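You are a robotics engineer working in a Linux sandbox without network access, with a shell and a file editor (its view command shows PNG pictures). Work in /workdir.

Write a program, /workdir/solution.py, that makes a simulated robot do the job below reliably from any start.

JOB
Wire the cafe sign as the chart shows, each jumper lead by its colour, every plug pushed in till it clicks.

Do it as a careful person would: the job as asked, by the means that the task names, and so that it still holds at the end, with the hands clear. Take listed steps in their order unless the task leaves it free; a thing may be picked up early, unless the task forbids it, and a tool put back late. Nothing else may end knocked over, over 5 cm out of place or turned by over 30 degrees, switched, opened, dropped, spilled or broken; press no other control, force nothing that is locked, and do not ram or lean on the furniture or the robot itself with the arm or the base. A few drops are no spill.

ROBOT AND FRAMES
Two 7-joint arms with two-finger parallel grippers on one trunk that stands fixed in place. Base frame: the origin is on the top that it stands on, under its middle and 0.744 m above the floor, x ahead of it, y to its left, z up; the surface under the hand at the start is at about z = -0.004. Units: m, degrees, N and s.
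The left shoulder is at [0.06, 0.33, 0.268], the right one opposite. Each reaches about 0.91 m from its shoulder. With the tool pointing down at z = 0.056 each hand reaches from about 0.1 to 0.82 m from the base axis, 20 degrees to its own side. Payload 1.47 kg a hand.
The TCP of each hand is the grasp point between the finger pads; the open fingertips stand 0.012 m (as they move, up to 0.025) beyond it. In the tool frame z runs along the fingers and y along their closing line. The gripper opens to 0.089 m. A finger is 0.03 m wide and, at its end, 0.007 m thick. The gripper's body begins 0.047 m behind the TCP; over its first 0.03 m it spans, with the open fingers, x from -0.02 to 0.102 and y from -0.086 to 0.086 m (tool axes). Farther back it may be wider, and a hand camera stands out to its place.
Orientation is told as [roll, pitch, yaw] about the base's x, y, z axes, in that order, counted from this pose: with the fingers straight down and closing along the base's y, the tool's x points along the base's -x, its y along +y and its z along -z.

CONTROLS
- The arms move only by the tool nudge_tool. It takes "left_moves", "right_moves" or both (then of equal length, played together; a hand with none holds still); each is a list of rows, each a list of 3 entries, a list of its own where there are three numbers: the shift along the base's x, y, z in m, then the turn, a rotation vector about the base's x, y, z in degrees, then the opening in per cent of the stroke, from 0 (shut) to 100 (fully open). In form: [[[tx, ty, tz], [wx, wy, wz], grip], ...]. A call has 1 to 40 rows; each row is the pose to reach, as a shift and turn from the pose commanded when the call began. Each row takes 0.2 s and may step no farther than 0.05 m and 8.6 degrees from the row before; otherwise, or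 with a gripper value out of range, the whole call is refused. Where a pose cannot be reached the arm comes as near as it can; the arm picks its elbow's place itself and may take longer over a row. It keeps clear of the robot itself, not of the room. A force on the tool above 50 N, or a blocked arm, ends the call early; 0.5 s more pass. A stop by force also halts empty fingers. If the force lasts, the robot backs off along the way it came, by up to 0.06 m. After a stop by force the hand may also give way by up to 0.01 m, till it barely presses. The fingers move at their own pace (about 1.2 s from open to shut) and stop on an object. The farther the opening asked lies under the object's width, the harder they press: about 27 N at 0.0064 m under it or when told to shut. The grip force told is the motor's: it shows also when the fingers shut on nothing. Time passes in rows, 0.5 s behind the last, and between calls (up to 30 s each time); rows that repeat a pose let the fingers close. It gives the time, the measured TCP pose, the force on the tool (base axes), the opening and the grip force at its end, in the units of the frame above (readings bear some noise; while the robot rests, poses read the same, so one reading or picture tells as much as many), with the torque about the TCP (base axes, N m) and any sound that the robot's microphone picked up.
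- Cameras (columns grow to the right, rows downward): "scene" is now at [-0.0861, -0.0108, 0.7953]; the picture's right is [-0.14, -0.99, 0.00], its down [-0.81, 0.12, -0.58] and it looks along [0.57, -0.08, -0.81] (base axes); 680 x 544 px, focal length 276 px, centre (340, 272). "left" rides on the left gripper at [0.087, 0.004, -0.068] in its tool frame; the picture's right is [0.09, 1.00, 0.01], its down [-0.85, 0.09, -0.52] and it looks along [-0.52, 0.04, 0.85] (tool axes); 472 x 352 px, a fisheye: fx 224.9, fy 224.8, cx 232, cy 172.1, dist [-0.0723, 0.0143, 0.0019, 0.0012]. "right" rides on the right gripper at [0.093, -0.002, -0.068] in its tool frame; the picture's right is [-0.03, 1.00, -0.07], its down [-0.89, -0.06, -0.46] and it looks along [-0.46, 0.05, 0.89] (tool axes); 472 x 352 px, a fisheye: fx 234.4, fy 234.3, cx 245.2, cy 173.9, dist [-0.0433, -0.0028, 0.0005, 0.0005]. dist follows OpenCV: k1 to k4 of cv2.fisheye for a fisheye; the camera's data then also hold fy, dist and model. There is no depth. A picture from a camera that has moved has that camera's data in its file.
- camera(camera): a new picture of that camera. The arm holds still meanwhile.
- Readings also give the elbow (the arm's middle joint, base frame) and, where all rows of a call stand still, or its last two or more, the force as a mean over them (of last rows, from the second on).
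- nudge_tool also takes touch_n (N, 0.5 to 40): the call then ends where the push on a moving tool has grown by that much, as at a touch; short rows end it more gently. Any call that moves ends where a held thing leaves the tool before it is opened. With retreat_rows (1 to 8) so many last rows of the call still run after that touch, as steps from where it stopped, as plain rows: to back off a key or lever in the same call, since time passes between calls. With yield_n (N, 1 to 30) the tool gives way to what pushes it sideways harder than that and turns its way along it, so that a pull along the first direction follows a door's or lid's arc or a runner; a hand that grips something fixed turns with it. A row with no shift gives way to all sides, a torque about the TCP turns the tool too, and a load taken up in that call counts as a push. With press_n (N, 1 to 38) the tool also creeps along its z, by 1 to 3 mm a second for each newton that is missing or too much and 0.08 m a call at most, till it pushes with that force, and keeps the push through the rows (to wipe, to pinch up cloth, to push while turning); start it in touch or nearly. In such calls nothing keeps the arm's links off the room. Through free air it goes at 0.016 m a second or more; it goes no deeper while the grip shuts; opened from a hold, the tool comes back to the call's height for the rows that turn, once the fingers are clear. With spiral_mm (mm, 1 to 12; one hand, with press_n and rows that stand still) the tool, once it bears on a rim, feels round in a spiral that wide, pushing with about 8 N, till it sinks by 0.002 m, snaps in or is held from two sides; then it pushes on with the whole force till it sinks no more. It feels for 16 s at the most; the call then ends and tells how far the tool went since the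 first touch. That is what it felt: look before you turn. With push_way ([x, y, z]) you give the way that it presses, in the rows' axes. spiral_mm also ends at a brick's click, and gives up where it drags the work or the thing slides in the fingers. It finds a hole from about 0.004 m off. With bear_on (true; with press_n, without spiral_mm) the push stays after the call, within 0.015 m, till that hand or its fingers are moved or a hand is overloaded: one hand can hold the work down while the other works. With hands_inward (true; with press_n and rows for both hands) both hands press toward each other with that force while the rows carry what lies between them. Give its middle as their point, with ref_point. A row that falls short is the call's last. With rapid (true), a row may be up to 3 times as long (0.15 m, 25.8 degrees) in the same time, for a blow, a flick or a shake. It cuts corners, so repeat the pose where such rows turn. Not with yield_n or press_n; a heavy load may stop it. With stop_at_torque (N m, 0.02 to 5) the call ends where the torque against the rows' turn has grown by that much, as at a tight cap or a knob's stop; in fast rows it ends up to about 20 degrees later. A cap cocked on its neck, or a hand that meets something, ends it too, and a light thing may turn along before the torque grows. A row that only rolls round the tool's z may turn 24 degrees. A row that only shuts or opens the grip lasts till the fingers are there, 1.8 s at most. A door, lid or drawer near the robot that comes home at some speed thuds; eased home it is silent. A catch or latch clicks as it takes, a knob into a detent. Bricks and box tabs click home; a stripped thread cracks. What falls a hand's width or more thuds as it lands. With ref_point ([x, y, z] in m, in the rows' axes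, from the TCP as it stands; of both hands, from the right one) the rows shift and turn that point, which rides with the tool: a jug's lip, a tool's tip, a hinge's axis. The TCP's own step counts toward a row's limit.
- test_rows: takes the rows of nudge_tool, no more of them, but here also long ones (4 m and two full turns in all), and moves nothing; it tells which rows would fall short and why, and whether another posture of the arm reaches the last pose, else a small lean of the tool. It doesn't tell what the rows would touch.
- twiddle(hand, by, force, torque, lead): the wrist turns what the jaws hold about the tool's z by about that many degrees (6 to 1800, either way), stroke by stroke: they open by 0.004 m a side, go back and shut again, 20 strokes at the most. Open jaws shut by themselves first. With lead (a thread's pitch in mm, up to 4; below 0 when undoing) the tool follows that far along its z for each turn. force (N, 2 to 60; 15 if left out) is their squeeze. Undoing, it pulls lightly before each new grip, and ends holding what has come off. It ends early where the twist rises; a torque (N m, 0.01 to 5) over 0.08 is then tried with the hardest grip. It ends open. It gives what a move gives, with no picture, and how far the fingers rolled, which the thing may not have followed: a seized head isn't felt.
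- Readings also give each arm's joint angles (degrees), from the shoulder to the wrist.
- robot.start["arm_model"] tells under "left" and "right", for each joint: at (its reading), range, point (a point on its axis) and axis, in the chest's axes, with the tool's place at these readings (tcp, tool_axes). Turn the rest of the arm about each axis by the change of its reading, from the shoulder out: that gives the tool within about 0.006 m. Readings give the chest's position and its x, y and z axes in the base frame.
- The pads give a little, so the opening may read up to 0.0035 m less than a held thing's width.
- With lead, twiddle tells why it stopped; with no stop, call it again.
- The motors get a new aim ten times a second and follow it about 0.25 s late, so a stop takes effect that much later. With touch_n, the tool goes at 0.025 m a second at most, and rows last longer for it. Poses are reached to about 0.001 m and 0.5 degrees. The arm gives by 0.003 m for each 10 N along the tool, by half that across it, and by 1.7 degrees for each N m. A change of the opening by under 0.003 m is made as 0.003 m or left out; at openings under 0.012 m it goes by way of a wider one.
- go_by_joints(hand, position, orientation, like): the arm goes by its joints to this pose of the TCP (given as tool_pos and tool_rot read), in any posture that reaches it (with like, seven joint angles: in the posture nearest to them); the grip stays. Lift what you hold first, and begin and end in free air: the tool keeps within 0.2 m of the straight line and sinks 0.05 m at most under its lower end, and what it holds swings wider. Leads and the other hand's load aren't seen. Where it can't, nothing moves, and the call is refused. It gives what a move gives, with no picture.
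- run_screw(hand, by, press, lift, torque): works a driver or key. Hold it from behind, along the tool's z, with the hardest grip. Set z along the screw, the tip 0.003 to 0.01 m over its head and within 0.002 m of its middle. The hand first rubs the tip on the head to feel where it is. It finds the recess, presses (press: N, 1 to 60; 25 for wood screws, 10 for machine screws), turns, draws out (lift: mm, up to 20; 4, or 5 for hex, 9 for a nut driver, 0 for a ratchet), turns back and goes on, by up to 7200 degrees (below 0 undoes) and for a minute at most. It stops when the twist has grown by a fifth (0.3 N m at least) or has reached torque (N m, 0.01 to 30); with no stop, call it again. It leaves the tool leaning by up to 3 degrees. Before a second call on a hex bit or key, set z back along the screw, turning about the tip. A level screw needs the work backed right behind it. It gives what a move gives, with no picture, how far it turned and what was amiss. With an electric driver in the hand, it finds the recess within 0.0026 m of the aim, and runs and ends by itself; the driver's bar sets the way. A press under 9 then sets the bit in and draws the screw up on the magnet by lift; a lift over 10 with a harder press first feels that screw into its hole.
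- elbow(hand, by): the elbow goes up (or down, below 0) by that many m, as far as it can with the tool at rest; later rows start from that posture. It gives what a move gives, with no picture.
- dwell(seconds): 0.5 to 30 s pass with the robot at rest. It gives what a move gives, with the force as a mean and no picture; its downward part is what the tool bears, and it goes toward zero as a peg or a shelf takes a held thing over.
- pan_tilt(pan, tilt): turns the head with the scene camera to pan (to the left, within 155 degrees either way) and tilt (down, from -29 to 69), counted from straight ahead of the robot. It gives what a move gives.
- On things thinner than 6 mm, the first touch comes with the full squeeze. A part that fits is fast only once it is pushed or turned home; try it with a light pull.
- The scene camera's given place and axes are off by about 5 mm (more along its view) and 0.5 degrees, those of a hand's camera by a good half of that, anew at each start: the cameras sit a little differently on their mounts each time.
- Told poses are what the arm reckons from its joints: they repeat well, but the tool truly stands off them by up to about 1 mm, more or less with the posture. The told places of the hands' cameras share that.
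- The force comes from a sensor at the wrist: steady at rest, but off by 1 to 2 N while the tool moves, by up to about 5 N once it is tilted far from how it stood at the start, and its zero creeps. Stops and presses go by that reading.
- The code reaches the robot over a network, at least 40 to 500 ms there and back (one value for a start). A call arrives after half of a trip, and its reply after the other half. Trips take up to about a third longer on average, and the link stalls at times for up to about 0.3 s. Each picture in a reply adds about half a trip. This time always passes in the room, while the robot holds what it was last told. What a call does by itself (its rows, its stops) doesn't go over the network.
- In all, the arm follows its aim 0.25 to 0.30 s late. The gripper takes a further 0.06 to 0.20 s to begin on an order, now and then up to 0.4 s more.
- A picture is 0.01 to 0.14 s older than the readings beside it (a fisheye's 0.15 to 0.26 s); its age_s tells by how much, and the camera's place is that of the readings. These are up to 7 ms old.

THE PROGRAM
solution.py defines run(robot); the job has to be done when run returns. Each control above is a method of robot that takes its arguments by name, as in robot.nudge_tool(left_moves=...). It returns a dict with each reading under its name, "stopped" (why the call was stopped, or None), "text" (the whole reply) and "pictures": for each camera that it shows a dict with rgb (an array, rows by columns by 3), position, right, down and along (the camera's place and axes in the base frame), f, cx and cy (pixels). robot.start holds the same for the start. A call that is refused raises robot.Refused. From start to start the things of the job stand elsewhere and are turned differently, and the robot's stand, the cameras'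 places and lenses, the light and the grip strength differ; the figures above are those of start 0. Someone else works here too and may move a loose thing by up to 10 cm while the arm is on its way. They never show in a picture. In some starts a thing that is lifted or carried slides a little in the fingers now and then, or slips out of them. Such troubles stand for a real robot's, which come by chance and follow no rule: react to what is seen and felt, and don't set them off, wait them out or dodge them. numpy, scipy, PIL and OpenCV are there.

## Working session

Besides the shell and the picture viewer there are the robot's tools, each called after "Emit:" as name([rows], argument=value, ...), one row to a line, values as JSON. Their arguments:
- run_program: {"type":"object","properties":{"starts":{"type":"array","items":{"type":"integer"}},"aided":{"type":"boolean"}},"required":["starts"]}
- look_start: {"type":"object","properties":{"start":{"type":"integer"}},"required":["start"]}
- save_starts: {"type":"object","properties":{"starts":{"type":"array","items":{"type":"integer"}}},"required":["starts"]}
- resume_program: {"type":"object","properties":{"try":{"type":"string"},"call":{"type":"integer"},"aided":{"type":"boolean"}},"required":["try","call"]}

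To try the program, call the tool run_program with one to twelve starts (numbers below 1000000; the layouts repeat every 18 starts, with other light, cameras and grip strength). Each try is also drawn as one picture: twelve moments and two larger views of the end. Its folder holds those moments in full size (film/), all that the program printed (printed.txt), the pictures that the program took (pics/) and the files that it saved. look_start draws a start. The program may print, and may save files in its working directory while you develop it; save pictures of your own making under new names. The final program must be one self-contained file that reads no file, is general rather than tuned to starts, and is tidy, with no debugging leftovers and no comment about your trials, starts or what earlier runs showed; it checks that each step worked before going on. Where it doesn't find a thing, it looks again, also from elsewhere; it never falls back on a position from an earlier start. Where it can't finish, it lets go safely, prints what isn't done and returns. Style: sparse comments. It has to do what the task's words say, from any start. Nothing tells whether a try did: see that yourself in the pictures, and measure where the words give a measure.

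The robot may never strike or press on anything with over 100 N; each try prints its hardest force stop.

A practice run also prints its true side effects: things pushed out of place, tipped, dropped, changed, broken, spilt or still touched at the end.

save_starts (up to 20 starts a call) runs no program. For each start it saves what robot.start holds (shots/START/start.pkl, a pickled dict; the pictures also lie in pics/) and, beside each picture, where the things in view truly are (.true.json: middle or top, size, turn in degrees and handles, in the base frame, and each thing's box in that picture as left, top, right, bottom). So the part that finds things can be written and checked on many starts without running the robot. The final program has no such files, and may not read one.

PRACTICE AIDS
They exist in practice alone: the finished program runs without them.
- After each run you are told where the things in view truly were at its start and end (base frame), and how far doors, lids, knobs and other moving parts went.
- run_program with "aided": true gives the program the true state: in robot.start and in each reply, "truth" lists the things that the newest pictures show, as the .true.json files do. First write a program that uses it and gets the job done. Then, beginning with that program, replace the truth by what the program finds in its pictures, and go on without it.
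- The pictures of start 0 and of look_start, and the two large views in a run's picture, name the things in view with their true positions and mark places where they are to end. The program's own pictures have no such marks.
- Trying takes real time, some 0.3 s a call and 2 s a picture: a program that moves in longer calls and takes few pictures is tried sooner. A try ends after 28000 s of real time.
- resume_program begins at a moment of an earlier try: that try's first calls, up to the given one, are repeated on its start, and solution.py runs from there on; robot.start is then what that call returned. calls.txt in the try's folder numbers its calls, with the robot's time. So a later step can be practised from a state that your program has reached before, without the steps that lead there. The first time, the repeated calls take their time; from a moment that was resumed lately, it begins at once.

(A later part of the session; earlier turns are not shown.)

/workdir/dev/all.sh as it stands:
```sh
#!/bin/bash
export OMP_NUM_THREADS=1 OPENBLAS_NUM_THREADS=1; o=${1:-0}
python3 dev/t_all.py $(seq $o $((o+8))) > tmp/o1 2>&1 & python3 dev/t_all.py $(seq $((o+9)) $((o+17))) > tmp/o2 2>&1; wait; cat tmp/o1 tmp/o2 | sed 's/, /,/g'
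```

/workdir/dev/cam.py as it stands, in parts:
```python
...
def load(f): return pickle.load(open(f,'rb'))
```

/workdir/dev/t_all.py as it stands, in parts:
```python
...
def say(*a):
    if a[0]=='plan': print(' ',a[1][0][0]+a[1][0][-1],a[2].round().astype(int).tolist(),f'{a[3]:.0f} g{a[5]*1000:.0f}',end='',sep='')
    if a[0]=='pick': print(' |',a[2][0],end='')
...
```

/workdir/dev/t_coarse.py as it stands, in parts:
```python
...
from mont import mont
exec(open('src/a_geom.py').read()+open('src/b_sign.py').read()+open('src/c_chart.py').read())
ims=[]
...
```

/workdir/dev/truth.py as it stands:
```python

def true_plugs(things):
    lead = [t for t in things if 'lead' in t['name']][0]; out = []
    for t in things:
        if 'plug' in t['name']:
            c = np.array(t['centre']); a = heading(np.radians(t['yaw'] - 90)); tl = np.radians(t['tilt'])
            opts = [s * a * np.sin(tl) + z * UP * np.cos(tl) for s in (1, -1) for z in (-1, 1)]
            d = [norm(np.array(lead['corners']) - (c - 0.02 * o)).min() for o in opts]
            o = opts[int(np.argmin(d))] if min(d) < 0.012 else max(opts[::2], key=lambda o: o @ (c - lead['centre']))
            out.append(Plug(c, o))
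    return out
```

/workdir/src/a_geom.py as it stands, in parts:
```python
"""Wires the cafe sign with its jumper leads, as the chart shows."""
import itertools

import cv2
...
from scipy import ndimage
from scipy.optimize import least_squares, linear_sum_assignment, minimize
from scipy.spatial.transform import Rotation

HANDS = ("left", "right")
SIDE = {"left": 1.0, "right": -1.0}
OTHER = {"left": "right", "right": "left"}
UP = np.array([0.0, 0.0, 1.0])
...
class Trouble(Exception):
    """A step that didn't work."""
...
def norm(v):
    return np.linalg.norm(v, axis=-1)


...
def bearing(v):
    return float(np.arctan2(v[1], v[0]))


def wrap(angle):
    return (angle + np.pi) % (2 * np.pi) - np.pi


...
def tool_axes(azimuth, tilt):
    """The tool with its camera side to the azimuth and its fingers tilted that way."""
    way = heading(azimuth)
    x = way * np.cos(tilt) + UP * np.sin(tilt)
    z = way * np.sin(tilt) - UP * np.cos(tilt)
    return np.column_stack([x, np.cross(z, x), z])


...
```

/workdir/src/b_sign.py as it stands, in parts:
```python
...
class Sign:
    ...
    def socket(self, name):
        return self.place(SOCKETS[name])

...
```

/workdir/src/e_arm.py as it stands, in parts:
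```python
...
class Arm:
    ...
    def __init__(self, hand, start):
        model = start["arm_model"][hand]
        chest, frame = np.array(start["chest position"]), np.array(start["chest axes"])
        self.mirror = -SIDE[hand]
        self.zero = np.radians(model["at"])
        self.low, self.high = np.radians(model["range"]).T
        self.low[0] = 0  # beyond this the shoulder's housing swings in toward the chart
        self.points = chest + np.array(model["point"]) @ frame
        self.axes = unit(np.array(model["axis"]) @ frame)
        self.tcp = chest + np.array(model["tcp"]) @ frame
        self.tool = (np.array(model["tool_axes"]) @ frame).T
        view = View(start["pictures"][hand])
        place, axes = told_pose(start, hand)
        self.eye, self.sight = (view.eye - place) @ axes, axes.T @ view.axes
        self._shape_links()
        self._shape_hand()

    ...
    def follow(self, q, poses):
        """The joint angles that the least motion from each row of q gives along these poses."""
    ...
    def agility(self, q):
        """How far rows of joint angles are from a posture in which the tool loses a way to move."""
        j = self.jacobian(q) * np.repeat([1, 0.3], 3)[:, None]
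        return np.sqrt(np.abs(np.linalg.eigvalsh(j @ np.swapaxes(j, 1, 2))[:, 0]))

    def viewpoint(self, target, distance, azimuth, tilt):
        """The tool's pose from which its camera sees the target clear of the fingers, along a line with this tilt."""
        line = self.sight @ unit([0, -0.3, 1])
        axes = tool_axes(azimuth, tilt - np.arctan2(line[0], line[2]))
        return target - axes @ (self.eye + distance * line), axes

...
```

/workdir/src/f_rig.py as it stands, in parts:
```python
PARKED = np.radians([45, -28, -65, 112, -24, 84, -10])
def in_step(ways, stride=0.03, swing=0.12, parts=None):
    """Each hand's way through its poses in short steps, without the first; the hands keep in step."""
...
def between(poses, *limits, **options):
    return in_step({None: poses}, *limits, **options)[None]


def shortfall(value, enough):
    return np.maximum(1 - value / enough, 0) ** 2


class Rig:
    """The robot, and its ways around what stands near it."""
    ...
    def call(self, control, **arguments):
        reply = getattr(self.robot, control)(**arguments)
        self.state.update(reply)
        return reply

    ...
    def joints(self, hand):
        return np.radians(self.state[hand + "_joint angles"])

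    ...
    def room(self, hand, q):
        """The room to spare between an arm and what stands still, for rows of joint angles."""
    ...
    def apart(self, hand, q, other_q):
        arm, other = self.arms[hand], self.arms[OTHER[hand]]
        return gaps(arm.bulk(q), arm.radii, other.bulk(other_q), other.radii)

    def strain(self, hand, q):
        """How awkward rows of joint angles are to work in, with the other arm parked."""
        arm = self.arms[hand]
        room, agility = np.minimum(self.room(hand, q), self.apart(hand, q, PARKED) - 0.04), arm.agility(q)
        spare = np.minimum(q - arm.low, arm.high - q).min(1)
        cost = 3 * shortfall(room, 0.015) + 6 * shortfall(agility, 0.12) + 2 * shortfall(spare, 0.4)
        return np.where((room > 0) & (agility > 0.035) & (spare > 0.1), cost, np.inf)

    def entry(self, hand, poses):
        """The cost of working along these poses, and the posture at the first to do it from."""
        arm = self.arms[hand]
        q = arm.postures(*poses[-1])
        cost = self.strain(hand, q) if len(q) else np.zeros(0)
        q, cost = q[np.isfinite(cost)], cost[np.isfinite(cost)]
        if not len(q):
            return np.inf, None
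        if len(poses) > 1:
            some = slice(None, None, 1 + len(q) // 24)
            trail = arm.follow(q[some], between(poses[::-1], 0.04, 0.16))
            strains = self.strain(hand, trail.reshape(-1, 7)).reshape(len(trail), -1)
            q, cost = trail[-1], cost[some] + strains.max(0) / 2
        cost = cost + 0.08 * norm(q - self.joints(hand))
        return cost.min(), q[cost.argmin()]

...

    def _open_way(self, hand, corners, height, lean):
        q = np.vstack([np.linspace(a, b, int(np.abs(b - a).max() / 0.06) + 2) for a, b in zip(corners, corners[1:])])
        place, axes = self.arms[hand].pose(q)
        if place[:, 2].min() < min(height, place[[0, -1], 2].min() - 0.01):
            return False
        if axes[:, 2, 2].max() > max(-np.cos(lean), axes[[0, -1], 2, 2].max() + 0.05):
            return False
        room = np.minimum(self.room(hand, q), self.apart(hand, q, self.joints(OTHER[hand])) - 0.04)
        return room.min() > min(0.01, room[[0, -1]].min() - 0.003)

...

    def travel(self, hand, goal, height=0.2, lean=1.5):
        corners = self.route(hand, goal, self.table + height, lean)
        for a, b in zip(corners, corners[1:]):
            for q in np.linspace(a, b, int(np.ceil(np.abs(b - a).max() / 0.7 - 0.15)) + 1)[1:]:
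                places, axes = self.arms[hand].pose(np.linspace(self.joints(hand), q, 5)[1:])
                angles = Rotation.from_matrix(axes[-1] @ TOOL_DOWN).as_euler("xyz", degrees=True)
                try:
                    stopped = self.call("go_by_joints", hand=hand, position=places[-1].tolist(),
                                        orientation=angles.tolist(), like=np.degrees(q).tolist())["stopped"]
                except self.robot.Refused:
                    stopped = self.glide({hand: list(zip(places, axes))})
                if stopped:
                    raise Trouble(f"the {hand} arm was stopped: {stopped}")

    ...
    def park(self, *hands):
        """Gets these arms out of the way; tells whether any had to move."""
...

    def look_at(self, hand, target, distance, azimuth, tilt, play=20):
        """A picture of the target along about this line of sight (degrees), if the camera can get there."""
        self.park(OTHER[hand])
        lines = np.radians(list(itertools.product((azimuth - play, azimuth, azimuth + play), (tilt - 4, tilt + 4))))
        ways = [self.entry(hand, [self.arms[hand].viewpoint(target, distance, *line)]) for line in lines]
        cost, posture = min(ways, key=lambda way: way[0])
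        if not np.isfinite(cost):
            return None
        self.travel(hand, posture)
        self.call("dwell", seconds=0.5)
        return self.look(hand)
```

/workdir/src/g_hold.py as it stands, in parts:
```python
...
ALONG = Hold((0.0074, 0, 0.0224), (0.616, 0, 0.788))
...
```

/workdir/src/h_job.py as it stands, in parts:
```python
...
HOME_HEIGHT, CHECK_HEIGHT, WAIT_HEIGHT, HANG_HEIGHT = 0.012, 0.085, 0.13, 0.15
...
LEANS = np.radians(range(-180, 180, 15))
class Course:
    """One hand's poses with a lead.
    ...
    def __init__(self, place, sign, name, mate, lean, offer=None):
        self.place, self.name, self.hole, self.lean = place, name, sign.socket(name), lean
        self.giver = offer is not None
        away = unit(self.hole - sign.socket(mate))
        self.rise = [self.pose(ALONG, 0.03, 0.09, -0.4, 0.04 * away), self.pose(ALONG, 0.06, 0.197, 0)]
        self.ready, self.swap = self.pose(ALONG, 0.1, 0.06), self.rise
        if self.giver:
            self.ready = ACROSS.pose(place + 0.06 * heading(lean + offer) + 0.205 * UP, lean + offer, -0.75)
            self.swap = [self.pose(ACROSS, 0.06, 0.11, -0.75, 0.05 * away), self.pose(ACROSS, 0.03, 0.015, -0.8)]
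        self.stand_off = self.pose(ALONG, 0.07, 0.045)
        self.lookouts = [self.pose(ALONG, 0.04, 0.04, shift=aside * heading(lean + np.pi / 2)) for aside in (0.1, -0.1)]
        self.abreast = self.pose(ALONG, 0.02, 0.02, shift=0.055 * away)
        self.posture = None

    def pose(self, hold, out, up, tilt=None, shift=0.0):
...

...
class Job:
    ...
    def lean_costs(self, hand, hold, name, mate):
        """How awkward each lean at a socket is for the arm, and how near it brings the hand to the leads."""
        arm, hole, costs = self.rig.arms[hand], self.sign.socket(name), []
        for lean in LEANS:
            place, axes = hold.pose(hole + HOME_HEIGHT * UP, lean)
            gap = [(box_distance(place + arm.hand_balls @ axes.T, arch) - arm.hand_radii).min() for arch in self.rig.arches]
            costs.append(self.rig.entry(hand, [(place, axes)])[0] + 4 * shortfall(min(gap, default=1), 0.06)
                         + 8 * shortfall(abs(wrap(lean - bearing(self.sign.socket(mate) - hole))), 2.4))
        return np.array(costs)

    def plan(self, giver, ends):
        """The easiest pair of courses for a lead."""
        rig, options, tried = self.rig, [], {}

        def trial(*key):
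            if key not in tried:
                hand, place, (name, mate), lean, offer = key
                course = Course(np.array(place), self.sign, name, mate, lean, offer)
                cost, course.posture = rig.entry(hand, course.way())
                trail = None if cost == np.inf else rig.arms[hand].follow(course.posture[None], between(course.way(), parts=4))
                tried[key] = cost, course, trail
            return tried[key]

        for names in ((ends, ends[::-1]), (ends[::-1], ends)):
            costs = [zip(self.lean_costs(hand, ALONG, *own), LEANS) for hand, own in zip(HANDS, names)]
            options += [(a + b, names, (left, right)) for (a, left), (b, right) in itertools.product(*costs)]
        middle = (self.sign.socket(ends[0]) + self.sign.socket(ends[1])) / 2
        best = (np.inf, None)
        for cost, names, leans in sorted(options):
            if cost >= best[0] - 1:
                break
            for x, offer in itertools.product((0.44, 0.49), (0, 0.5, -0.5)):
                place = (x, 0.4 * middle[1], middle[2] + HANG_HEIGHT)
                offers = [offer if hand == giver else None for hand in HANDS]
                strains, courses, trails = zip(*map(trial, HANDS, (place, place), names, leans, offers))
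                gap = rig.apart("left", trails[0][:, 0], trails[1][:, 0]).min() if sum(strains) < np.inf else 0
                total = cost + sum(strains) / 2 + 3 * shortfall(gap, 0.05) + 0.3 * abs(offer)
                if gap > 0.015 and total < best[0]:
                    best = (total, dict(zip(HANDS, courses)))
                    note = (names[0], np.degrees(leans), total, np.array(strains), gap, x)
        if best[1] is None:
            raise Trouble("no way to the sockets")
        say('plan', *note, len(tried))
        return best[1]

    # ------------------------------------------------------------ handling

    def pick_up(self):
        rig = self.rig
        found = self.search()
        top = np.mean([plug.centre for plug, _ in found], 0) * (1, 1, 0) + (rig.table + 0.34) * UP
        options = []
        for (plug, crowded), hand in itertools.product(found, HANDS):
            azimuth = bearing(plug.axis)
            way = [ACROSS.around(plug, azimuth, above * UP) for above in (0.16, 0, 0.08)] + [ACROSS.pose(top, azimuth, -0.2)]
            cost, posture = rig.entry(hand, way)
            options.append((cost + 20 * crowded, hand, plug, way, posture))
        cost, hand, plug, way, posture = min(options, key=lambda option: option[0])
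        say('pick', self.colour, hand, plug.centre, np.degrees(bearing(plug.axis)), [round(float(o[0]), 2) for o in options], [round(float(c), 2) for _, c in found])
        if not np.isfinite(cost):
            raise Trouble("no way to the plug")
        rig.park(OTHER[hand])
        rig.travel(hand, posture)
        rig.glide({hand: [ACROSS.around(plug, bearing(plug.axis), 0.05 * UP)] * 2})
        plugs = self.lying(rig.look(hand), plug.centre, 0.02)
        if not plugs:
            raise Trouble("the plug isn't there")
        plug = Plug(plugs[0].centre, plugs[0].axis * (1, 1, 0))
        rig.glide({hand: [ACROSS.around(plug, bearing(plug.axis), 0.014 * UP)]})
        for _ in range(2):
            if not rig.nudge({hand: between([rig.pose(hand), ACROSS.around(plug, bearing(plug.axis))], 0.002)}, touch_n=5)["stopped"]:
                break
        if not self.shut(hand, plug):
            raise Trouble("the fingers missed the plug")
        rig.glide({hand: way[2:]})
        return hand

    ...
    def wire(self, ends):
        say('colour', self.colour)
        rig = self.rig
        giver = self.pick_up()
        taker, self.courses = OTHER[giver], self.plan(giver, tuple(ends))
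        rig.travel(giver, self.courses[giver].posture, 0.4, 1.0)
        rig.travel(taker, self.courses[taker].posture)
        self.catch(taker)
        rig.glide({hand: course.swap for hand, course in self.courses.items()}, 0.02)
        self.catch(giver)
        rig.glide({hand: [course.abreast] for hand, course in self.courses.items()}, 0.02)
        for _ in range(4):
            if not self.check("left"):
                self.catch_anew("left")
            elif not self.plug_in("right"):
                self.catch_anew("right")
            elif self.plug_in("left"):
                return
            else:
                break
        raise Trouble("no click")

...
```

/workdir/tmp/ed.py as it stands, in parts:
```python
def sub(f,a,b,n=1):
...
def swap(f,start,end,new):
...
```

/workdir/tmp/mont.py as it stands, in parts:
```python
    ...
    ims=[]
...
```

```bash
cd /workdir && cat src/b_sign.py src/c_chart.py; cat dev/rep.py; cat tmp/ed.py; cat dev/tr.sh
```

```text
# ---------------------------------------------------------------- the sign

LETTER_ROW = {"C": -0.1296, "A": -0.0432, "F": 0.0432, "E": 0.1296}
FLASHER_ROW = {"IN": -0.0600, "1": -0.0149, "2": 0.0236, "3": 0.0620, "4": 0.1005}
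SOCKETS = {"SUPPLY": (0.0470, -0.1396, 0),
           **{"FLASHER " + name: (0.0709, v, 0) for name, v in FLASHER_ROW.items()},
           **{"LETTER " + name: (-0.0300, v, 0) for name, v in LETTER_ROW.items()}}
SIGN_HEIGHT, PRINT_LEVEL = 0.0475, -0.0006
# Lowest and highest corner in the sign's frame.
BLOCKS = {"base": ((-0.139, -0.182, -SIGN_HEIGHT), (0.139, 0.182, -0.030)),
          "letters": ((-0.129, -0.167, -SIGN_HEIGHT), (-0.012, 0.167, 0)),
          "flasher": ((0.042, -0.084, -SIGN_HEIGHT), (0.113, 0.121, 0)),
          "supply": ((0.022, -0.171, -SIGN_HEIGHT), (0.127, -0.104, 0))}


class Sign:
    """The sign's board: the middle of its top, its turn and its size."""

    def __init__(self, origin, yaw, scale=1.0):
        self.origin, self.yaw, self.scale = np.array(origin, float), yaw, scale
        self.axes = turn(yaw * UP)

    def place(self, local):
        return self.origin + self.scale * np.asarray(local, float) @ self.axes.T

    def local(self, point):
        return (point - self.origin) @ self.axes / self.scale

    def moved(self, shift, angle):
        return Sign(self.place(shift), self.yaw + angle, self.scale)

    def socket(self, name):
        return self.place(SOCKETS[name])

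    def boxes(self):
        return [(self.place(np.add(low, high) / 2), self.axes, self.scale * np.subtract(high, low) / 2)
                for low, high in BLOCKS.values()]


def within(name, u, v, margin=0.0):
    low, high = BLOCKS[name]
    return (u > low[0] + margin) & (u < high[0] - margin) & (v > low[1] + margin) & (v < high[1] - margin)


def sign_shade(u, v):
    """How light the sign's top is at these places of its frame."""
    shade = np.full(u.shape, 0.2, np.float32)
    shade[within("flasher", u, v)] = 0.8
    shade[within("supply", u, v)] = 0.7
    for middle in LETTER_ROW.values():
        shade[(abs(u + 0.087) < 0.040) & (abs(v - middle) < 0.0355)] = 1.0
        shade[(abs(u + 0.087) < 0.031) & (abs(v - middle) < 0.014)] = 0.45
        shade[np.hypot(u + 0.030, v - middle) < 0.009] = 0.9
    return shade


def find_sign(view, table=-0.005):
    """The sign's rough place in one picture, and how well it matches."""
    step = 0.003
    best = (-1.0, None)
    pattern = sign_shade(*np.meshgrid(np.arange(-45, 42) * step, np.arange(-58, 59) * step, indexing="ij"))
    pattern = blur(pattern, 0.8)
    rows, columns = np.arange(-105, 106) * step, np.arange(-150, 151) * step
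    for yaw in np.radians(np.arange(-36, 36.1, 1.5)):
        grid = lattice(np.array([0.48, 0, table + SIGN_HEIGHT]), heading(yaw), heading(yaw + np.pi / 2), rows, columns)
        match = cv2.matchTemplate(view.sample(grid).min(-1), pattern, cv2.TM_CCOEFF_NORMED)
        _, score, _, (j, i) = cv2.minMaxLoc(match)
        if score > best[0]:
            best = (score, Sign(grid[i + 45, j + 58], yaw))
    return best[1], best[0]



def dark_dots(view, sign):
    """The places of hole-sized dark dots in the plane of the sign's top."""
    step = 0.0006
    grid = lattice(sign.origin, *sign.axes.T[:2], np.arange(-0.15, 0.19, step), np.arange(-0.26, 0.26, step))
    disc = blur(np.float32(np.hypot(*np.mgrid[-11:12, -11:12]) * step > 0.003), 1.6)
    match = cv2.matchTemplate(np.pad(view.sample(grid).mean(-1), 11, "edge"), disc, cv2.TM_CCOEFF_NORMED)
    i, j = np.nonzero(((match == ndimage.maximum_filter(match, 9)) & (match > 0.6) & view.sees(grid, 6))[1:-1, 1:-1])
    i, j = i + 1, j + 1
    dots = grid[i, j]
    for (di, dj), axis in zip(((1, 0), (0, 1)), sign.axes.T):
        before, after = match[i - di, j - dj], match[i + di, j + dj]
        dots += np.outer(step * (after - before) / (4 * match[i, j] - 2 * before - 2 * after + 1e-9), axis)
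    return dots


def spot_holes(view, sign):
    """The pixels of the sockets' holes that a picture shows, by name."""
    dots = dark_dots(view, sign)
    if len(dots) < 5:
        return {}
    rays = sign.place(list(SOCKETS.values())) - view.eye
    due = view.eye + rays * (dots[0, 2] - view.eye[2]) / rays[:, 2:]
    seen, due = dots @ (1, 1j, 0), due @ (1, 1j, 0)
    best = (0, None, None)
    for a, b in itertools.combinations(due, 2):
        stretch = (seen[None, :] - seen[:, None]) / (b - a)
        for i, j in zip(*np.nonzero(abs(stretch - 1) < 0.13)):
            miss = abs((seen[i] + stretch[i, j] * (due - a))[:, None] - seen)
            score = np.maximum(1 - (miss.min(1) / 0.003) ** 2, 0).sum()
            if score > best[0]:
                best = (score, miss.argmin(1), miss.min(1))
    if best[0] < 4.5:
        return {}
    return {name: view.pixel(dots[k]) for name, k, miss in zip(SOCKETS, *best[1:]) if miss < 0.0025}


def fit_sign(sign, sightings):
    """The sign's place and the error of a camera's mount, from that camera's views and their holes."""
    def moved(x):
        return Sign(sign.origin + x[:3], sign.yaw + x[3], sign.scale + x[4])

    def misses(x):
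        rows = [x / np.array([0.02] * 3 + [0.05] * 2 + [0.003] * 3 + [0.006] * 3 + [0.0002] * 3 * len(sightings))]
        for (view, holes), sag in zip(sightings, x[11:].reshape(-1, 3)):
            places = moved(x).place([SOCKETS[name] for name in holes]) + sag
            rows.append((view.remount(x[5:11]).pixel(places) - list(holes.values())).ravel() / 0.15)
        return np.concatenate(rows)

    fit = least_squares(misses, np.zeros(11 + 3 * len(sightings)), x_scale=0.003)
    fit = least_squares(misses, fit.x, x_scale=0.003, loss="soft_l1", f_scale=2)
    return moved(fit.x), fit.x[5:11], np.abs(fit.x[11:]).max()


class Face:
    """The print on the sign's top, by which the sign is known again when plugs hide its holes."""

    def __init__(self, views, sign):
        shades, seen = zip(*(self.flatten(view, sign, 0) for view in views))
        u, v = np.mgrid[-150:150, -192:192] / 1000 + 0.0005
        self.tops = np.float32(sum(within(name, u, v, 0.002) for name in ("letters", "flasher", "supply")))
        shades = np.ma.array([shade - shade[(self.tops * part) > 0].mean() for shade, part in zip(shades, seen)])
        shades[np.array(seen) == 0] = np.ma.masked
        self.shade = np.float32(np.ma.median(shades, 0).filled(0))

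    @staticmethod
    def flatten(view, sign, reach):
        """A picture of the plane of the sign's top with a pixel for each millimetre, and what of it is in view."""
        u, v = np.mgrid[-150 - reach:150 + reach, -192 - reach:192 + reach] / 1000 + 0.0005
        grid = sign.place(np.dstack([u, v, np.full_like(u, PRINT_LEVEL)]))
        return np.log(view.sample(grid).min(-1) + 25), np.float32(view.sees(grid, 6))

    def locate(self, sightings, step, reach, angles):
        """How far the sign has shifted and turned, in its own frame, from where it is due in each view; and the match."""
        def shrunk(image):
            return cv2.resize(image, None, fx=1 / step, fy=1 / step, interpolation=cv2.INTER_AREA)

        def relief(shade, part):
            shade, part = shrunk(shade), shrunk(part)
            return np.clip(blur(shade, 0.9) - blur(shade, 3), -0.15, 0.15) * part, part

        def overlap(image, pattern):
            return cv2.matchTemplate(image, pattern, cv2.TM_CCORR)

        pictures = [relief(*self.flatten(view, sign, reach)) for view, sign in sightings]
        total, squares, seen = np.sum([(picture, picture ** 2, part) for picture, part in pictures], 0)
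        own, matches = relief(self.shade, self.tops), []
        for angle in angles:
            size = own[0].shape[::-1]
            matrix = cv2.getRotationMatrix2D(((size[0] - 1) / 2, (size[1] - 1) / 2), angle, 1)
            pattern, tops = (cv2.warpAffine(layer, matrix, size) for layer in own)
            matches.append(overlap(total, pattern) / np.sqrt((overlap(squares, tops) + 5) * (overlap(seen, pattern ** 2) + 5)))
        matches = np.array(matches)
        peaks = ndimage.label(matches > 0.9 * matches.max(), np.ones((3, 3, 3)))[0]
        k, i, j = ndimage.center_of_mass((matches - 0.9 * matches.max()) * (peaks == peaks.flat[matches.argmax()]))
        shift = np.array([step * i - reach, step * j - reach, 0]) / 1000
        return shift, np.radians(np.interp(k, range(len(angles)), angles)), matches.max()

# ---------------------------------------------------------------- the chart

CHART_WIDTH, CHART_HEIGHT, CHART_DEPTH, CHART_LEAN = 0.42, 0.30, 0.19, np.radians(29)


class Chart:
    """The chart's panel: the middle of its lower edge and its turn."""

    def __init__(self, origin, yaw):
        self.origin, self.yaw = np.array(origin, float), yaw
        self.ahead, self.across = heading(yaw), heading(yaw + np.pi / 2)
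        self.rise = UP * np.cos(CHART_LEAN) - self.ahead * np.sin(CHART_LEAN)

    def place(self, across, up):
        return self.origin + across * self.across + up * self.rise

    def boxes(self):
        panel = np.column_stack([self.across, self.rise, np.cross(self.across, self.rise)])
        return [(self.place(0, CHART_HEIGHT / 2), panel, np.array([CHART_WIDTH / 2, CHART_HEIGHT / 2, 0.004])),
                (self.origin - 0.15 * self.ahead + 0.1 * UP, turn(self.yaw * UP), np.array([0.04, 0.14, 0.1]))]


def find_chart(view, table=-0.005):
    """The chart's rough place from its outline as the head sees it, and the outline's strength."""
    shade = blur(np.log(view.rgb.min(-1) + 25), 1.0)
    slopes = [cv2.Sobel(shade, cv2.CV_32F, 1, 0) / 8, cv2.Sobel(shade, cv2.CV_32F, 0, 1) / 8]
    spots = np.array(list(itertools.product(np.arange(0.19, 0.38, 0.004), np.arange(-0.18, 0.18, 0.004), [table])))
    along = np.linspace(0.04, 0.96, 16)[:, None]
    best = (-1.0, None)
    for yaw in np.radians(np.arange(-30, 30.1, 1.0)):
        shape = Chart([0, 0, 0], yaw)
        top, foot = shape.place(0, CHART_HEIGHT), -CHART_DEPTH * shape.ahead
        half = shape.across * CHART_WIDTH / 2
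        score = 0
        for a, b in ((top - half, top + half), (top + half, half), (-half, top - half), (half, -half),
                     (foot - half, foot + half)):
            points = spots[:, None] + a + along * (b - a)
            way = unit(view.pixel(spots + b) - view.pixel(spots + a))
            gx, gy = (view.sample(points, s) for s in slopes)
            score = score + np.abs(np.clip(gx * way[:, 1:] - gy * way[:, :1], -0.1, 0.1).mean(1))
        if score.max() > best[0]:
            best = (score.max(), Chart(spots[score.argmax()], yaw))
    return best[1], best[0]



def lettering(text):
    sheet = Image.new("L", (900, 140))
    ImageDraw.Draw(sheet).text((10, 5), text, 255, ImageFont.load_default(100), stroke_width=3)
    return np.float32(sheet.crop(sheet.getbbox()))


def likeness(ink, name):
    """How well the ink of a box on the chart, at 2 pixels a millimetre, spells a name."""
    def match(image, shape, scale):
        shape = np.pad(cv2.resize(shape, None, fx=scale, fy=0.76 * scale, interpolation=cv2.INTER_AREA), 3)
        return cv2.matchTemplate(image, blur(shape, 1.2), cv2.TM_CCOEFF_NORMED).max()

    whole, last = lettering(name), lettering(name[-1])
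    scales = np.array([206, 214, 222]) / whole.shape[1]
    return max(match(ink, whole, s) for s in scales) + max(match(ink[:, -54:], last, s) for s in scales)


def read_chart(view, chart):
    """The chart's rows as (colour, socket, socket), if they can be made out."""
    rows, columns = np.arange(0.265, 0.03, -0.001), np.arange(-0.11, 0.11, 0.001)
    middle = view.sample(lattice(chart.origin, chart.rise, chart.across, rows, columns))
    middle /= np.percentile(middle, 70, (0, 1))
    labels, count = ndimage.label(ndimage.binary_opening(np.ptp(middle, axis=-1) > 0.22, np.ones((4, 4))))
    bars = [np.nonzero(labels == k + 1) for k in range(count)]
    bars = [(i, j) for i, j in bars if 115 < np.ptp(j) < 155]
    colours, drawn, seen = ["white"] * 5, [], []
    for i, j in bars:
        row = int(np.clip(round((0.236 - rows[i].mean()) / 0.0435), 0, 4))
        colours[row] = min(COLOURS, key=lambda name: norm(np.median(middle[i, j], 0) - COLOURS[name]))
        line = np.polyfit(columns[j], rows[i], 1)
        for end, across in ((-0.067, columns[j].min()), (0.067, columns[j].max())):
            drawn.append((end, -0.0435 * row, 1))
            seen.append(chart.place(across, np.polyval(line, across)))
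    if set(colours) != set(COLOURS):
        return None
    across, up, origin = np.linalg.lstsq(drawn, seen)[0]
    scores = []
    for row, side in itertools.product(range(5), (-1, 1)):
        box = origin + 0.131 * side * across + (0.0065 - 0.0435 * row) * up
        ink = -view.sample(lattice(box, up, across, np.arange(26, -27, -1) / 2000, np.arange(-120, 121) / 2000)).mean(-1)
        scores.append([likeness(ink, name) for name in SOCKETS])
    order = linear_sum_assignment(scores, maximize=True)[1]
    if min(score[k] for score, k in zip(scores, order)) < 0.9:
        return None
    names = [list(SOCKETS)[k] for k in order]
    return list(zip(colours, names[::2], names[1::2]))
# compact report of perception against truth
import sys,pickle,re,numpy as np
np.set_printoptions(precision=1,suppress=True)
def f(v): return '['+' '.join(f'{x:.0f}' if abs(x)>=10 else f'{x:.1f}' for x in v)+']'
only=[a[2:] for a in sys.argv[1:] if a.startswith('--')]
for run in [a for a in sys.argv[1:] if not a.startswith('--')]:
    log={n:rep for n,_,_,rep in pickle.load(open(f'{run}/log.pkl','rb'))}; n=0; c=None; print('\n==',run,end='')
    def true(p):
        for k in (n,n-1):
            T=[t for t in (log[k].get('truth') or [] if isinstance(log[k],dict) else []) if t['name']==c+' jumper plug']
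            if T:
                t=min(T,key=lambda t:np.linalg.norm(t['centre']-p)); return f(1000*(p-t['centre']))+f"T{t['tilt']}"
        return '?'
    for l in open(f'{run}/trace.txt'):
        if l[0].isdigit(): n=int(l.split()[0]); continue
        w=l.split(); A=[np.array(eval(x)) for x in re.findall(r'\[[-0-9., e]+\]',l)]
        if len(w)<2: continue
        if w[1]=='colour': c=w[2]
        if only and c not in only: continue
        if w[1]=='colour': print(f'\n{c}@{n}',end='')
        elif w[1]=='lying' and w[3]=='0.02' and A: print(' hover',true(A[0]),end='')
        elif w[1]=='hang' and w[3]!='2': print(f' HANG{true(A[1])} t{np.degrees(np.arccos(-A[2][2])):.0f} s{float(w[-1]):.2f}',end='')
        elif w[1]=='held': print(f' held{w[3][0]}{true(A[0])}t{np.degrees(np.arccos(min(1,-A[1][2]))):.0f}',end='')
        elif w[1]=='twirl': print(' TWIRL',end='')
        elif w[1]=='follow' and (float(w[2])<0.55 or float(w[3])>0.002): print(' FOLLOW',*w[2:],end='')
        elif 'REFUSED' in l: print(' REFUSED',end=''); n=int(w[1])
        elif w[1]=='push': print(f' {{{w[2][:1]} {A[-1][2]:.0f}N',end='')
        elif w[1]=='peck': print(f(A[-1])+'}',end='')
        elif 'Trouble:' in l or 'Error' in l or w[1]=='trouble': print(f' !!{n}',l.strip()[-90:],end='')
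print()
def sub(f,a,b,n=1):
    s=open(f).read(); assert s.count(a)>=1,(f,a); open(f,'w').write(s.replace(a,b,n))
def swap(f,start,end,new):
    s=open(f).read(); i=s.index(start); j=s.index(end,i+1) if end else len(s); open(f,'w').write(s[:i]+new+s[j:])
#!/bin/bash
# tr.sh run from to : compact trace
awk -v a=$2 -v b=$3 '$1!="#"{n=$1} n+0>=a && n+0<=b' runs/$1/trace.txt | sed 's/nudge_tool/N/; s/go_by_joints/J/; s/ left / L /; s/ right / R /; s/, /,/g; s/\b0\././g; s/ t=[0-9.None]*//; s/ q\[[^]]*\]//' | cut -c1-${4:-260}
```

View /workdir/start0/pics/000_scene.png

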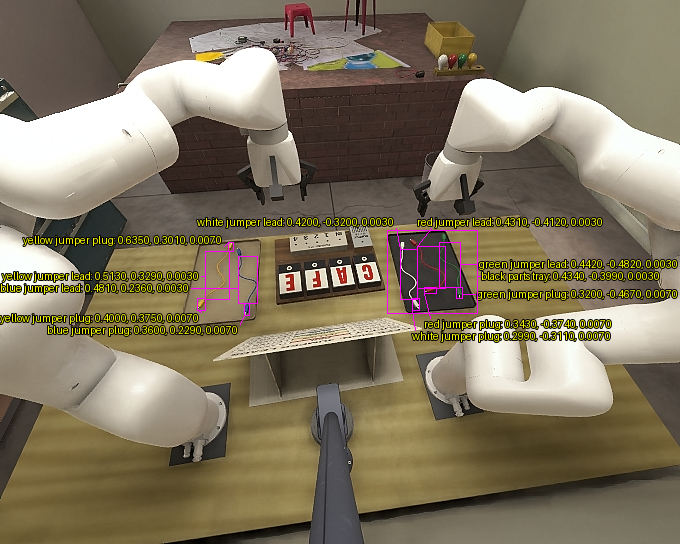

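```bash
cd /workdir && cat dev/ld.py; cat tmp/dbg2.py; python3 - <<'E'
import pickle,numpy as np
s=pickle.load(open('shots/0/start.pkl','rb'))
print(s['arm_model']['left']['range'])
for n in range(18):
    s=pickle.load(open(f'shots/{n}/start.pkl','rb'))
    print(n,np.round(s['left_joint angles']).astype(int),np.round(s['right_joint angles']).astype(int))
E
```

```text
import sys,glob,pickle,time,json; sys.path[:0]=['/workdir/dev','/workdir/tmp']
exec(''.join(open(f).read() for f in sorted(glob.glob('/workdir/src/*.py'))))
from fake import Fake
from mont import mont
np.set_printoptions(precision=4,suppress=True,linewidth=200)
def pic(f):
    f=f.rsplit('.',1)[0] if f.endswith(('.png','.json')) else f
    p=json.load(open(f+'.json')); p['rgb']=cv2.imread(f+'.png')[...,::-1]; return p
def say(*a): print('#',*a)
src=open('/workdir/dev/t_all.py').read()
a,b=src.split('for n in map'); exec(a)
_g=Rig.glide
def g(s,ways,*a):
    q0={h:s.joints(h) for h in ways}
    try: _g(s,ways,*a)
    except Trouble:
        print('\n',[x.name for x in traceback.extract_stack()[-4:-1]],[(h,np.degrees(q0[h]).round(),np.degrees(s.joints(h)).round(),ways[h][-1][0],s.pose(h)[0]) for h in ways]); raise
Rig.glide=g
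_r=Rig.route
def r(s,h,goal,*a):
    try: return _r(s,h,goal,*a)
    except Trouble: print('\n',np.degrees(s.joints(h)).round(),np.degrees(goal).round()); raise
Rig.route=r
exec('for n in map'+b)
[[-175.0, 175.0], [-116.0, 118.0], [-175.0, 175.0], [-3.0, 181.0], [-175.0, 175.0], [-95.0, 178.0], [-175.0, 175.0]]
0 [  26    2   10   93    0   85 -145] [  69  -46  -49  125  -33   89 -149]
1 [  37  -12    2  110    0   82 -142] [  83  -46  -53  125  -35   87 -139]
2 [  63  -30  -25  124  -13   84 -138] [  61  -28  -23  121  -11   86 -139]
3 [  25    2   10  108    0   70 -145] [  78  -51  -48  125  -36   94 -140]
4 [  48  -14   -9  115   -2   78 -140] [  64  -31  -37  125  -18   81 -146]
5 [  38   -7    4  115    0   72 -138] [  60  -44  -36  133  -24   86 -145]
6 [  49  -39  -17  128  -11   90 -144] [ 105  -39  -88  111  -41   75 -150]
7 [  35  -10    5  108    1   82 -141] [  70  -48  -55  134  -38   81 -147]
8 [ 107  -30  -70  112  -28   81 -135] [ 104  -36  -83  101  -36   85 -153]
9 [  54  -36  -20  126  -11   88 -142] [  55  -22  -18  125   -7   76 -140]
10 [  44  -14   -5  113   -1   80 -141] [  89  -39  -61  120  -33   83 -140]
11 [  43  -21   -8  123   -3   78 -144] [  63  -36  -39  134  -22   77 -145]
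12 [  49  -16  -11  114   -3   82 -141] [  75  -50  -49  121  -35   95 -145]
13 [  44  -24  -10  121   -4   82 -144] [  63  -36  -37  129  -21   81 -145]
14 [   5   22   33   81  -12   81 -142] [  72  -74  -42  135  -43  108 -138]
15 [  38   -7    4  110    0   76 -138] [  60  -48  -33  127  -24   95 -146]
16 [  36   -9    4  117    1   72 -140] [  71  -64  -44  126  -40  106 -145]
17 [  17   16   22   91   -6   74 -140] [  58  -53  -32  129  -25   98 -146]
```

```bash
cd /workdir && cat > tmp/e1.py <<'E'
import sys; sys.path.insert(0,'tmp')
from ed import *
sub('src/e_arm.py',"""        self.low[0] = 0  # beyond this the shoulder's housing swings in toward the chart
""","""        self.low[[0, 5]] = 0  # beyond this the shoulder's housing swings in toward the chart, and the wrist flips
""")
swap('src/f_rig.py',"    def entry(self","    def _open_way",'''    def entries(self, hand, poses):
        """The costs of working along these poses and the postures at the first to do it from, the easiest first."""
        arm = self.arms[hand]
        q = arm.postures(*poses[-1])
        cost = self.strain(hand, q) if len(q) else np.zeros(0)
        q, cost = q[np.isfinite(cost)], cost[np.isfinite(cost)]
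        if len(q) and len(poses) > 1:
            some = slice(None, None, 1 + len(q) // 24)
            trail = arm.follow(q[some], between(poses[::-1], 0.04, 0.16))
            strains = self.strain(hand, trail.reshape(-1, 7)).reshape(len(trail), -1)
            q, cost = trail[-1], cost[some] + strains.max(0) / 2
        cost = cost + 0.08 * norm(q - self.joints(hand))
        return [(cost[k], q[k]) for k in np.argsort(cost) if np.isfinite(cost[k])]

    def can_glide(self, ways):
        """Whether the hands can go through these poses from where they are."""
        steps = in_step({hand: [self.pose(hand)] * 2 + way for hand, way in ways.items()})
        trails = {hand: self.joints(hand)[None] for hand in HANDS}
        spare = []
        for hand, poses in steps.items():
            arm = self.arms[hand]
            q = trails[hand] = arm.follow(trails[hand], poses)[:, 0]
            spare += [self.room(hand, q), arm.agility(q) - 0.04, np.minimum(q - arm.low, arm.high - q).min(1) - 0.06,
                      -norm(arm.pose(q)[0] - [place for place, _ in poses])]
        spare.append(self.apart("left", trails["left"], trails["right"]) - 0.015)
        return all(values.min() > min(values[0], 0) - 0.002 for values in spare)

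''')
swap('src/f_rig.py',"        ways = [self.entry(hand, [self.arms","        self.call(\"dwell\"",'''        ways = [way for line in lines for way in self.entries(hand, [self.arms[hand].viewpoint(target, distance, *line)])]
        if not ways:
            return None
        self.travel(hand, min(ways, key=lambda way: way[0])[1])
''')
swap('src/h_job.py',"            costs.append(self.rig.entry(hand","        return np.array(costs)",'''            strain = min((cost for cost, _ in self.rig.entries(hand, [(place, axes)])), default=np.inf)
            costs.append(strain + 4 * shortfall(min(gap, default=1), 0.06)
                         + 8 * shortfall(abs(wrap(lean - bearing(self.sign.socket(mate) - hole))), 2.4))
''')
swap('src/h_job.py',"    def plan(self","    # ------------------------------------------------------------ handling",'''    def plan(self, giver, ends):
        """The easiest pair of courses for a lead, and the postures to begin them in."""
        rig, options = self.rig, []

        @functools.cache
        def trial(hand, place, names, lean, offer):
            course, ways = Course(np.array(place), self.sign, *names, lean, offer), []
            for cost, q in rig.entries(hand, course.way()):
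                if len(ways) < 4 and all(norm(q - other) > 0.45 for _, other, _ in ways):
                    ways.append((cost, q, rig.arms[hand].follow(q[None], between(course.way(), parts=3))[:, 0]))
            return course, ways

        for names in ((ends, ends[::-1]), (ends[::-1], ends)):
            costs = [zip(self.lean_costs(hand, ALONG, *own), LEANS) for hand, own in zip(HANDS, names)]
            options += [(a + b, names, (left, right)) for (a, left), (b, right) in itertools.product(*costs)]
        middle = (self.sign.socket(ends[0]) + self.sign.socket(ends[1])) / 2
        best = (np.inf, None)
        for cost, names, leans in sorted(options):
            if cost >= best[0] - 1:
                break
            for x, offer in itertools.product((0.44, 0.49), (0, 0.5, -0.5)):
                place = (x, 0.4 * middle[1], middle[2] + HANG_HEIGHT)
                offers = [offer if hand == giver else None for hand in HANDS]
                courses, ways = zip(*map(trial, HANDS, (place, place), names, leans, offers))
                for strains, postures, trails in (zip(*pair) for pair in itertools.product(*ways)):
                    total = cost + sum(strains) / 2 + 0.3 * abs(offer)
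                    gap = rig.apart("left", *trails).min() if total < best[0] else 0
                    total += 3 * shortfall(gap, 0.05)
                    if gap > 0.015 and total < best[0]:
                        best = (total, dict(zip(HANDS, courses)), dict(zip(HANDS, postures)))
                        note = (names[0], np.degrees(leans), total, np.array(strains), gap, x)
        if best[1] is None:
            raise Trouble("no way to the sockets")
        say('plan', *note)
        return best[1:]

''')
swap('src/h_job.py',"            cost, posture = rig.entry(hand, way)","        rig.park(OTHER[hand])",'''            options += [(cost + 20 * crowded, hand, plug, way, posture) for cost, posture in rig.entries(hand, way)[:1]]
        if not options:
            raise Trouble("no way to the plug")
        _, hand, plug, way, posture = min(options, key=lambda option: option[0])
        say('pick', self.colour, hand, plug.centre, np.degrees(bearing(plug.axis)), [round(float(o[0]), 2) for o in options], [round(float(c), 2) for _, c in found])
''')
sub('src/h_job.py','''        taker, self.courses = OTHER[giver], self.plan(giver, tuple(ends))
        rig.travel(giver, self.courses[giver].posture, 0.4, 1.0)
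        rig.travel(taker, self.courses[taker].posture)
''','''        taker, (self.courses, postures) = OTHER[giver], self.plan(giver, tuple(ends))
        rig.travel(giver, postures[giver], 0.4, 1.0)
        rig.travel(taker, postures[taker])
''')
sub('src/h_job.py',"        self.posture = None\n","")
sub('src/a_geom.py',"import itertools\n","import functools\nimport itertools\n")
sub('src/a_geom.py',", minimize","")
E
python3 tmp/e1.py && python3 --version && time dev/all.sh
```

```text
Python 3.13.15
0 0.84 0.36 ++++++ ++++++ + | r FN[90,-75]1 g71 | l F1[90,-180]2 g44 | r F2[75,165]3 g36 | l F3[75,150]3 g34 | r F4[60,150]3 g44 23s
1 0.84 0.36 ++++++ ++++++ + | r FN[120,-150]1 g36 | l F1[60,-150]2 g87 | r F2[75,165]3 g40 | l F3[75,150]3 g34 | r F4[60,150]3 g36 19s
2 0.87 0.38 ++++++ ++++++ + | r FN[75,-60]1 g63 | l F1[75,-135]2 g87 | r F2[60,150]4 g33 | l F3[60,150]3 g44 | r F4[60,150]4 g43 22s
3 0.86 0.37 ++++++ ++++++ + | r FN[105,-135]1 g58 !! the right arm finds no free way 1425 travel | l F1[105,-150]2 g61 | r F2[75,165]3 g44 | l F3[60,150]2 g44 | r F4[60,150]3 g44 19s
4 0.85 0.30 ++++++ ++++++ + | r FN[105,-75]1 g67 | l F1[75,-180]2 g61 | r F2[60,150]3 g32 | l F3[60,135]3 g34 | r F4[60,150]4 g37 26s
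5 0.77 0.37 ++++++ ++++++ + | r FN[90,-75]1 g71 | l F1[75,-150]3 g86 | r F2[75,150]4 g34 | l F3[60,135]3 g31 | r F4[45,135]4 g34 30s
6 0.85 0.36 ++++++ ++++++ + | r FN[60,-135]1 g72 | l F1[75,-135]2 g87 | r F2[75,150]3 g31 | l F3[60,150]3 g44 | r F4[45,165]3 g56 18s
7 0.79 0.36 ++++++ ++++++ + | r FN[75,-75]1 g69 | l F1[75,-135]2 g87 | r F2[60,150]3 g32 | l F3[60,135]3 g34 | r F4[45,150]3 g48 22s
8 0.84 0.37 ++++++ ++++++ + | r FN[60,-135]1 g70 | l F1[60,-135]2 g89 | r F2[75,165]3 g41 | l F3[75,150]3 g34 | r F4[60,165]3 g55 19s
9 0.88 0.41 ++++++ ++++++ + | r FN[75,-60]1 g67 noside | l F1[90,-120]2 g87 | r F2[75,150]4 g33 | l F3[75,150]3 g34 | r F4[60,150]5 g42 22s
10 0.89 0.39 ++++++ ++++++ + | r FN[120,-150]1 g35 | l F1[75,-180]2 g61 | r F2[75,165]3 g41 | l F3[60,150]2 g44 | r F4[60,150]3 g37 20s
11 0.89 0.40 ++++++ ++++++ + | r FN[75,-60]1 g67 | l F1[75,-135]2 g88 | r F2[60,150]3 g32 | l F3[60,150]2 g44 | r F4[60,150]3 g39 20s
12 0.78 0.36 ++++++ ++++++ + | r FN[90,-60]1 g68 | l F1[75,-150]2 g84 | r F2[75,165]3 g42 | l F3[75,150]3 g34 | r F4[60,150]3 g42 21s
13 0.72 0.40 ++++++ ++++++ + | r FN[105,-75]1 g70 | l F1[60,-165]2 g84 | r F2[60,150]3 g33 | l F3[60,150]2 g44 | r F4[45,150]3 g49 19s
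14 0.87 0.34 ++++++ ++++++ + | r FN[75,-60]1 g67 | l F1[75,-165]2 g75 | r F2[75,165]3 g44 | l F3[60,150]2 g44 | r F4[60,150]3 g44 19s
15 0.80 0.35 ++++++ ++++++ + | r FN[90,-75]1 g71 | l F1[90,-180]2 g44 | r F2[75,165]3 g41 | l F3[60,150]3 g44 | r F4[60,150]4 g43 24s
16 0.88 0.38 ++++++ ++++++ + | r FN[90,-75]1 g64 | l F1[75,135]4 g36 | r F2[60,135]4 g28 | l F3[60,135]3 g34 | r F4[60,150]4 g37 36s
17 0.80 0.40 ++++++ ++++++ + | r FN[105,-75]1 g70 | l F1[75,-180]2 g61 | r F2[75,165]3 g44 | l F3[60,150]2 g44 | r F4[60,150]3 g44 21s
real	3m45.700s
user	7m20.016s
sys	0m2.778s
```

```bash
cd /workdir && cat > tmp/dbg3.py <<'E'
src=open('/workdir/dev/t_all.py').read()
a,b=src.split('for n in map'); exec(a)
_r=Rig.route
def r(s,h,goal,height,lean):
    try: return _r(s,h,goal,height,lean)
    except Trouble:
        print('\n',np.degrees(s.joints(h)).round(),np.degrees(goal).round(),height,lean, np.degrees(s.joints(OTHER[h])).round())
        q=np.linspace(s.joints(h),goal,12); p,ax=s.arms[h].pose(q)
        print(p.T, ax[:,2,2], s.room(h,q), s.apart(h,q,s.joints(OTHER[h])),sep='\n'); sys.exit()
Rig.route=r
exec('for n in map'+b)
E
python3 tmp/dbg3.py 3
```

```text
3 0.86 0.37 ++++++ ++++++ + | r FN[105, -135]1 g58
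 [  82.   55. -129.  118.   47.   92.  144.] [ 116.  -78.  -44.  131.  -72.   78. -146.] 0.395 1.0 [ 45. -28. -65. 112. -24.  84. -10.]
[[ 0.4567  0.4367  0.4171  0.4008  0.3905  0.3878  0.3922  0.4015  0.4124  0.4222  0.4299  0.4367]
 [-0.4192 -0.414  -0.3958 -0.3707 -0.3413 -0.3079 -0.2689 -0.2243 -0.1769 -0.1336 -0.1041 -0.0988]
 [ 0.3571  0.2992  0.2524  0.218   0.1951  0.1826  0.1811  0.1931  0.2219  0.2697  0.3357  0.414 ]]
[-0.9801 -0.9985 -0.969  -0.9195 -0.8809 -0.8748 -0.905  -0.9554 -0.9946 -0.9862 -0.9017 -0.7317]
[0.0253 0.0425 0.0582 0.0587 0.0588 0.0606 0.0613 0.0622 0.0634 0.0648 0.0664 0.0682]
[0.3499 0.3961 0.436  0.4707 0.4961 0.4961 0.4961 0.4961 0.4348 0.4259 0.4593 0.4803]
```

```bash
cd /workdir && cat > tmp/e2.py <<'E'
import sys; sys.path.insert(0,'tmp')
from ed import *
swap('src/f_rig.py',"    def _open_way","    def travel",'''    def _open_way(self, hand, a, b, height, lean):
        q = np.linspace(a, b, int(np.abs(b - a).max() / 0.06) + 2)
        place, axes = self.arms[hand].pose(q)
        if place[:, 2].min() < min(height, place[[0, -1], 2].min() - 0.01):
            return False
        if axes[:, 2, 2].max() > max(-np.cos(lean), axes[[0, -1], 2, 2].max() + 0.05):
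            return False
        room = self.leeway(hand, q, self.joints(OTHER[hand]))
        return room.min() > min(0.01, room[[0, -1]].min() - 0.003)

    def route(self, hand, goal, height, lean):
        """Postures on a free way to the goal, with the tool above a height and leaning little."""
        arm, ends = self.arms[hand], np.array([self.joints(hand), goal])
        if self._open_way(hand, *ends, height, lean):
            return ends
        places = [place + (height + up) * UP for place in np.linspace(*arm.pose(ends)[0] * (1, 1, 0), 3) for up in (0.05, 0.14)]
        vias = np.vstack([arm.postures(place, tool_axes(azimuth, 0))[::4] for azimuth in np.radians(range(0, 360, 45))
                          for place in places + [np.array([0.42, SIDE[hand] * 0.3, max(height + 0.05, 0.38)])]])
        nodes = np.vstack([ends, vias[self.leeway(hand, vias, self.joints(OTHER[hand])) > 0.015]])
        lengths = 1 + norm(nodes[:, None] - nodes) ** 1.5
        for _ in range(500):
            onward, path = dijkstra(lengths, indices=1, return_predecessors=True)[1], [0]
            while onward[path[-1]] >= 0:
                path.append(onward[path[-1]])
            blocked = [leg for leg in zip(path, path[1:]) if not self._open_way(hand, *nodes[list(leg)], height, lean)]
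            if not blocked:
                break
            for a, b in blocked:
                lengths[a, b] = lengths[b, a] = np.inf
        if blocked or path[-1] != 1:
            raise Trouble(f"the {hand} arm finds no free way")
        return nodes[path]

''')
sub('src/f_rig.py','''    def strain(self''','''    def leeway(self, hand, q, other_q):
        return np.minimum(self.room(hand, q), self.apart(hand, q, other_q) - 0.04)

    def strain(self''')
sub('src/f_rig.py',"np.minimum(self.room(hand, q), self.apart(hand, q, PARKED) - 0.04), arm","self.leeway(hand, q, PARKED), arm")
sub('src/a_geom.py',"from scipy.spatial.transform","from scipy.sparse.csgraph import dijkstra\nfrom scipy.spatial.transform")
E
python3 tmp/e2.py && cat > tmp/dbg4.py <<'E'
src=open('/workdir/dev/t_all.py').read()
a,b=src.split('for n in map'); exec(a)
_r=Rig.route
def r(s,h,goal,height,lean):
    t=time.time(); p=_r(s,h,goal,height,lean)
    if len(p)>2: print(f' <{len(p)} {time.time()-t:.1f}s {norm(np.diff(p,axis=0)).sum():.1f}/{norm(p[0]-p[-1]):.1f}>',end='')
    return p
Rig.route=r
exec('for n in map'+b)
E
python3 tmp/dbg4.py 3 15 6
```

```text
3 0.86 0.37 ++++++ ++++++ + | r <4 0.2s 4.2/3.2> FN[105, -135]1 g58 <5 0.1s 6.8/6.2> | l F1[60, -150]2 g88 | r F2[75, 165]3 g44 | l <3 0.1s 3.6/3.1> F3[60, 150]3 g44 | r F4[60, 150]3 g44 21s
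15 0.80 0.35  <3 0.1s 3.9/3.8>++++++ ++++++ + | r FN[90, -75]1 g71 | l F1[90, -180]2 g44 | r F2[75, 165]3 g41 | l F3[60, 150]3 g44 | r F4[60, 150]4 g43 26s
6 0.85 0.36 ++++++  <3 0.1s 3.9/3.7>++++++ + | r FN[60, -135]1 g72 | l F1[75, -135]2 g87 | r F2[75, 150]3 g31 | l F3[60, 150]3 g44 <3 0.1s 2.1/1.8> | r F4[45, 165]3 g56 19s
```

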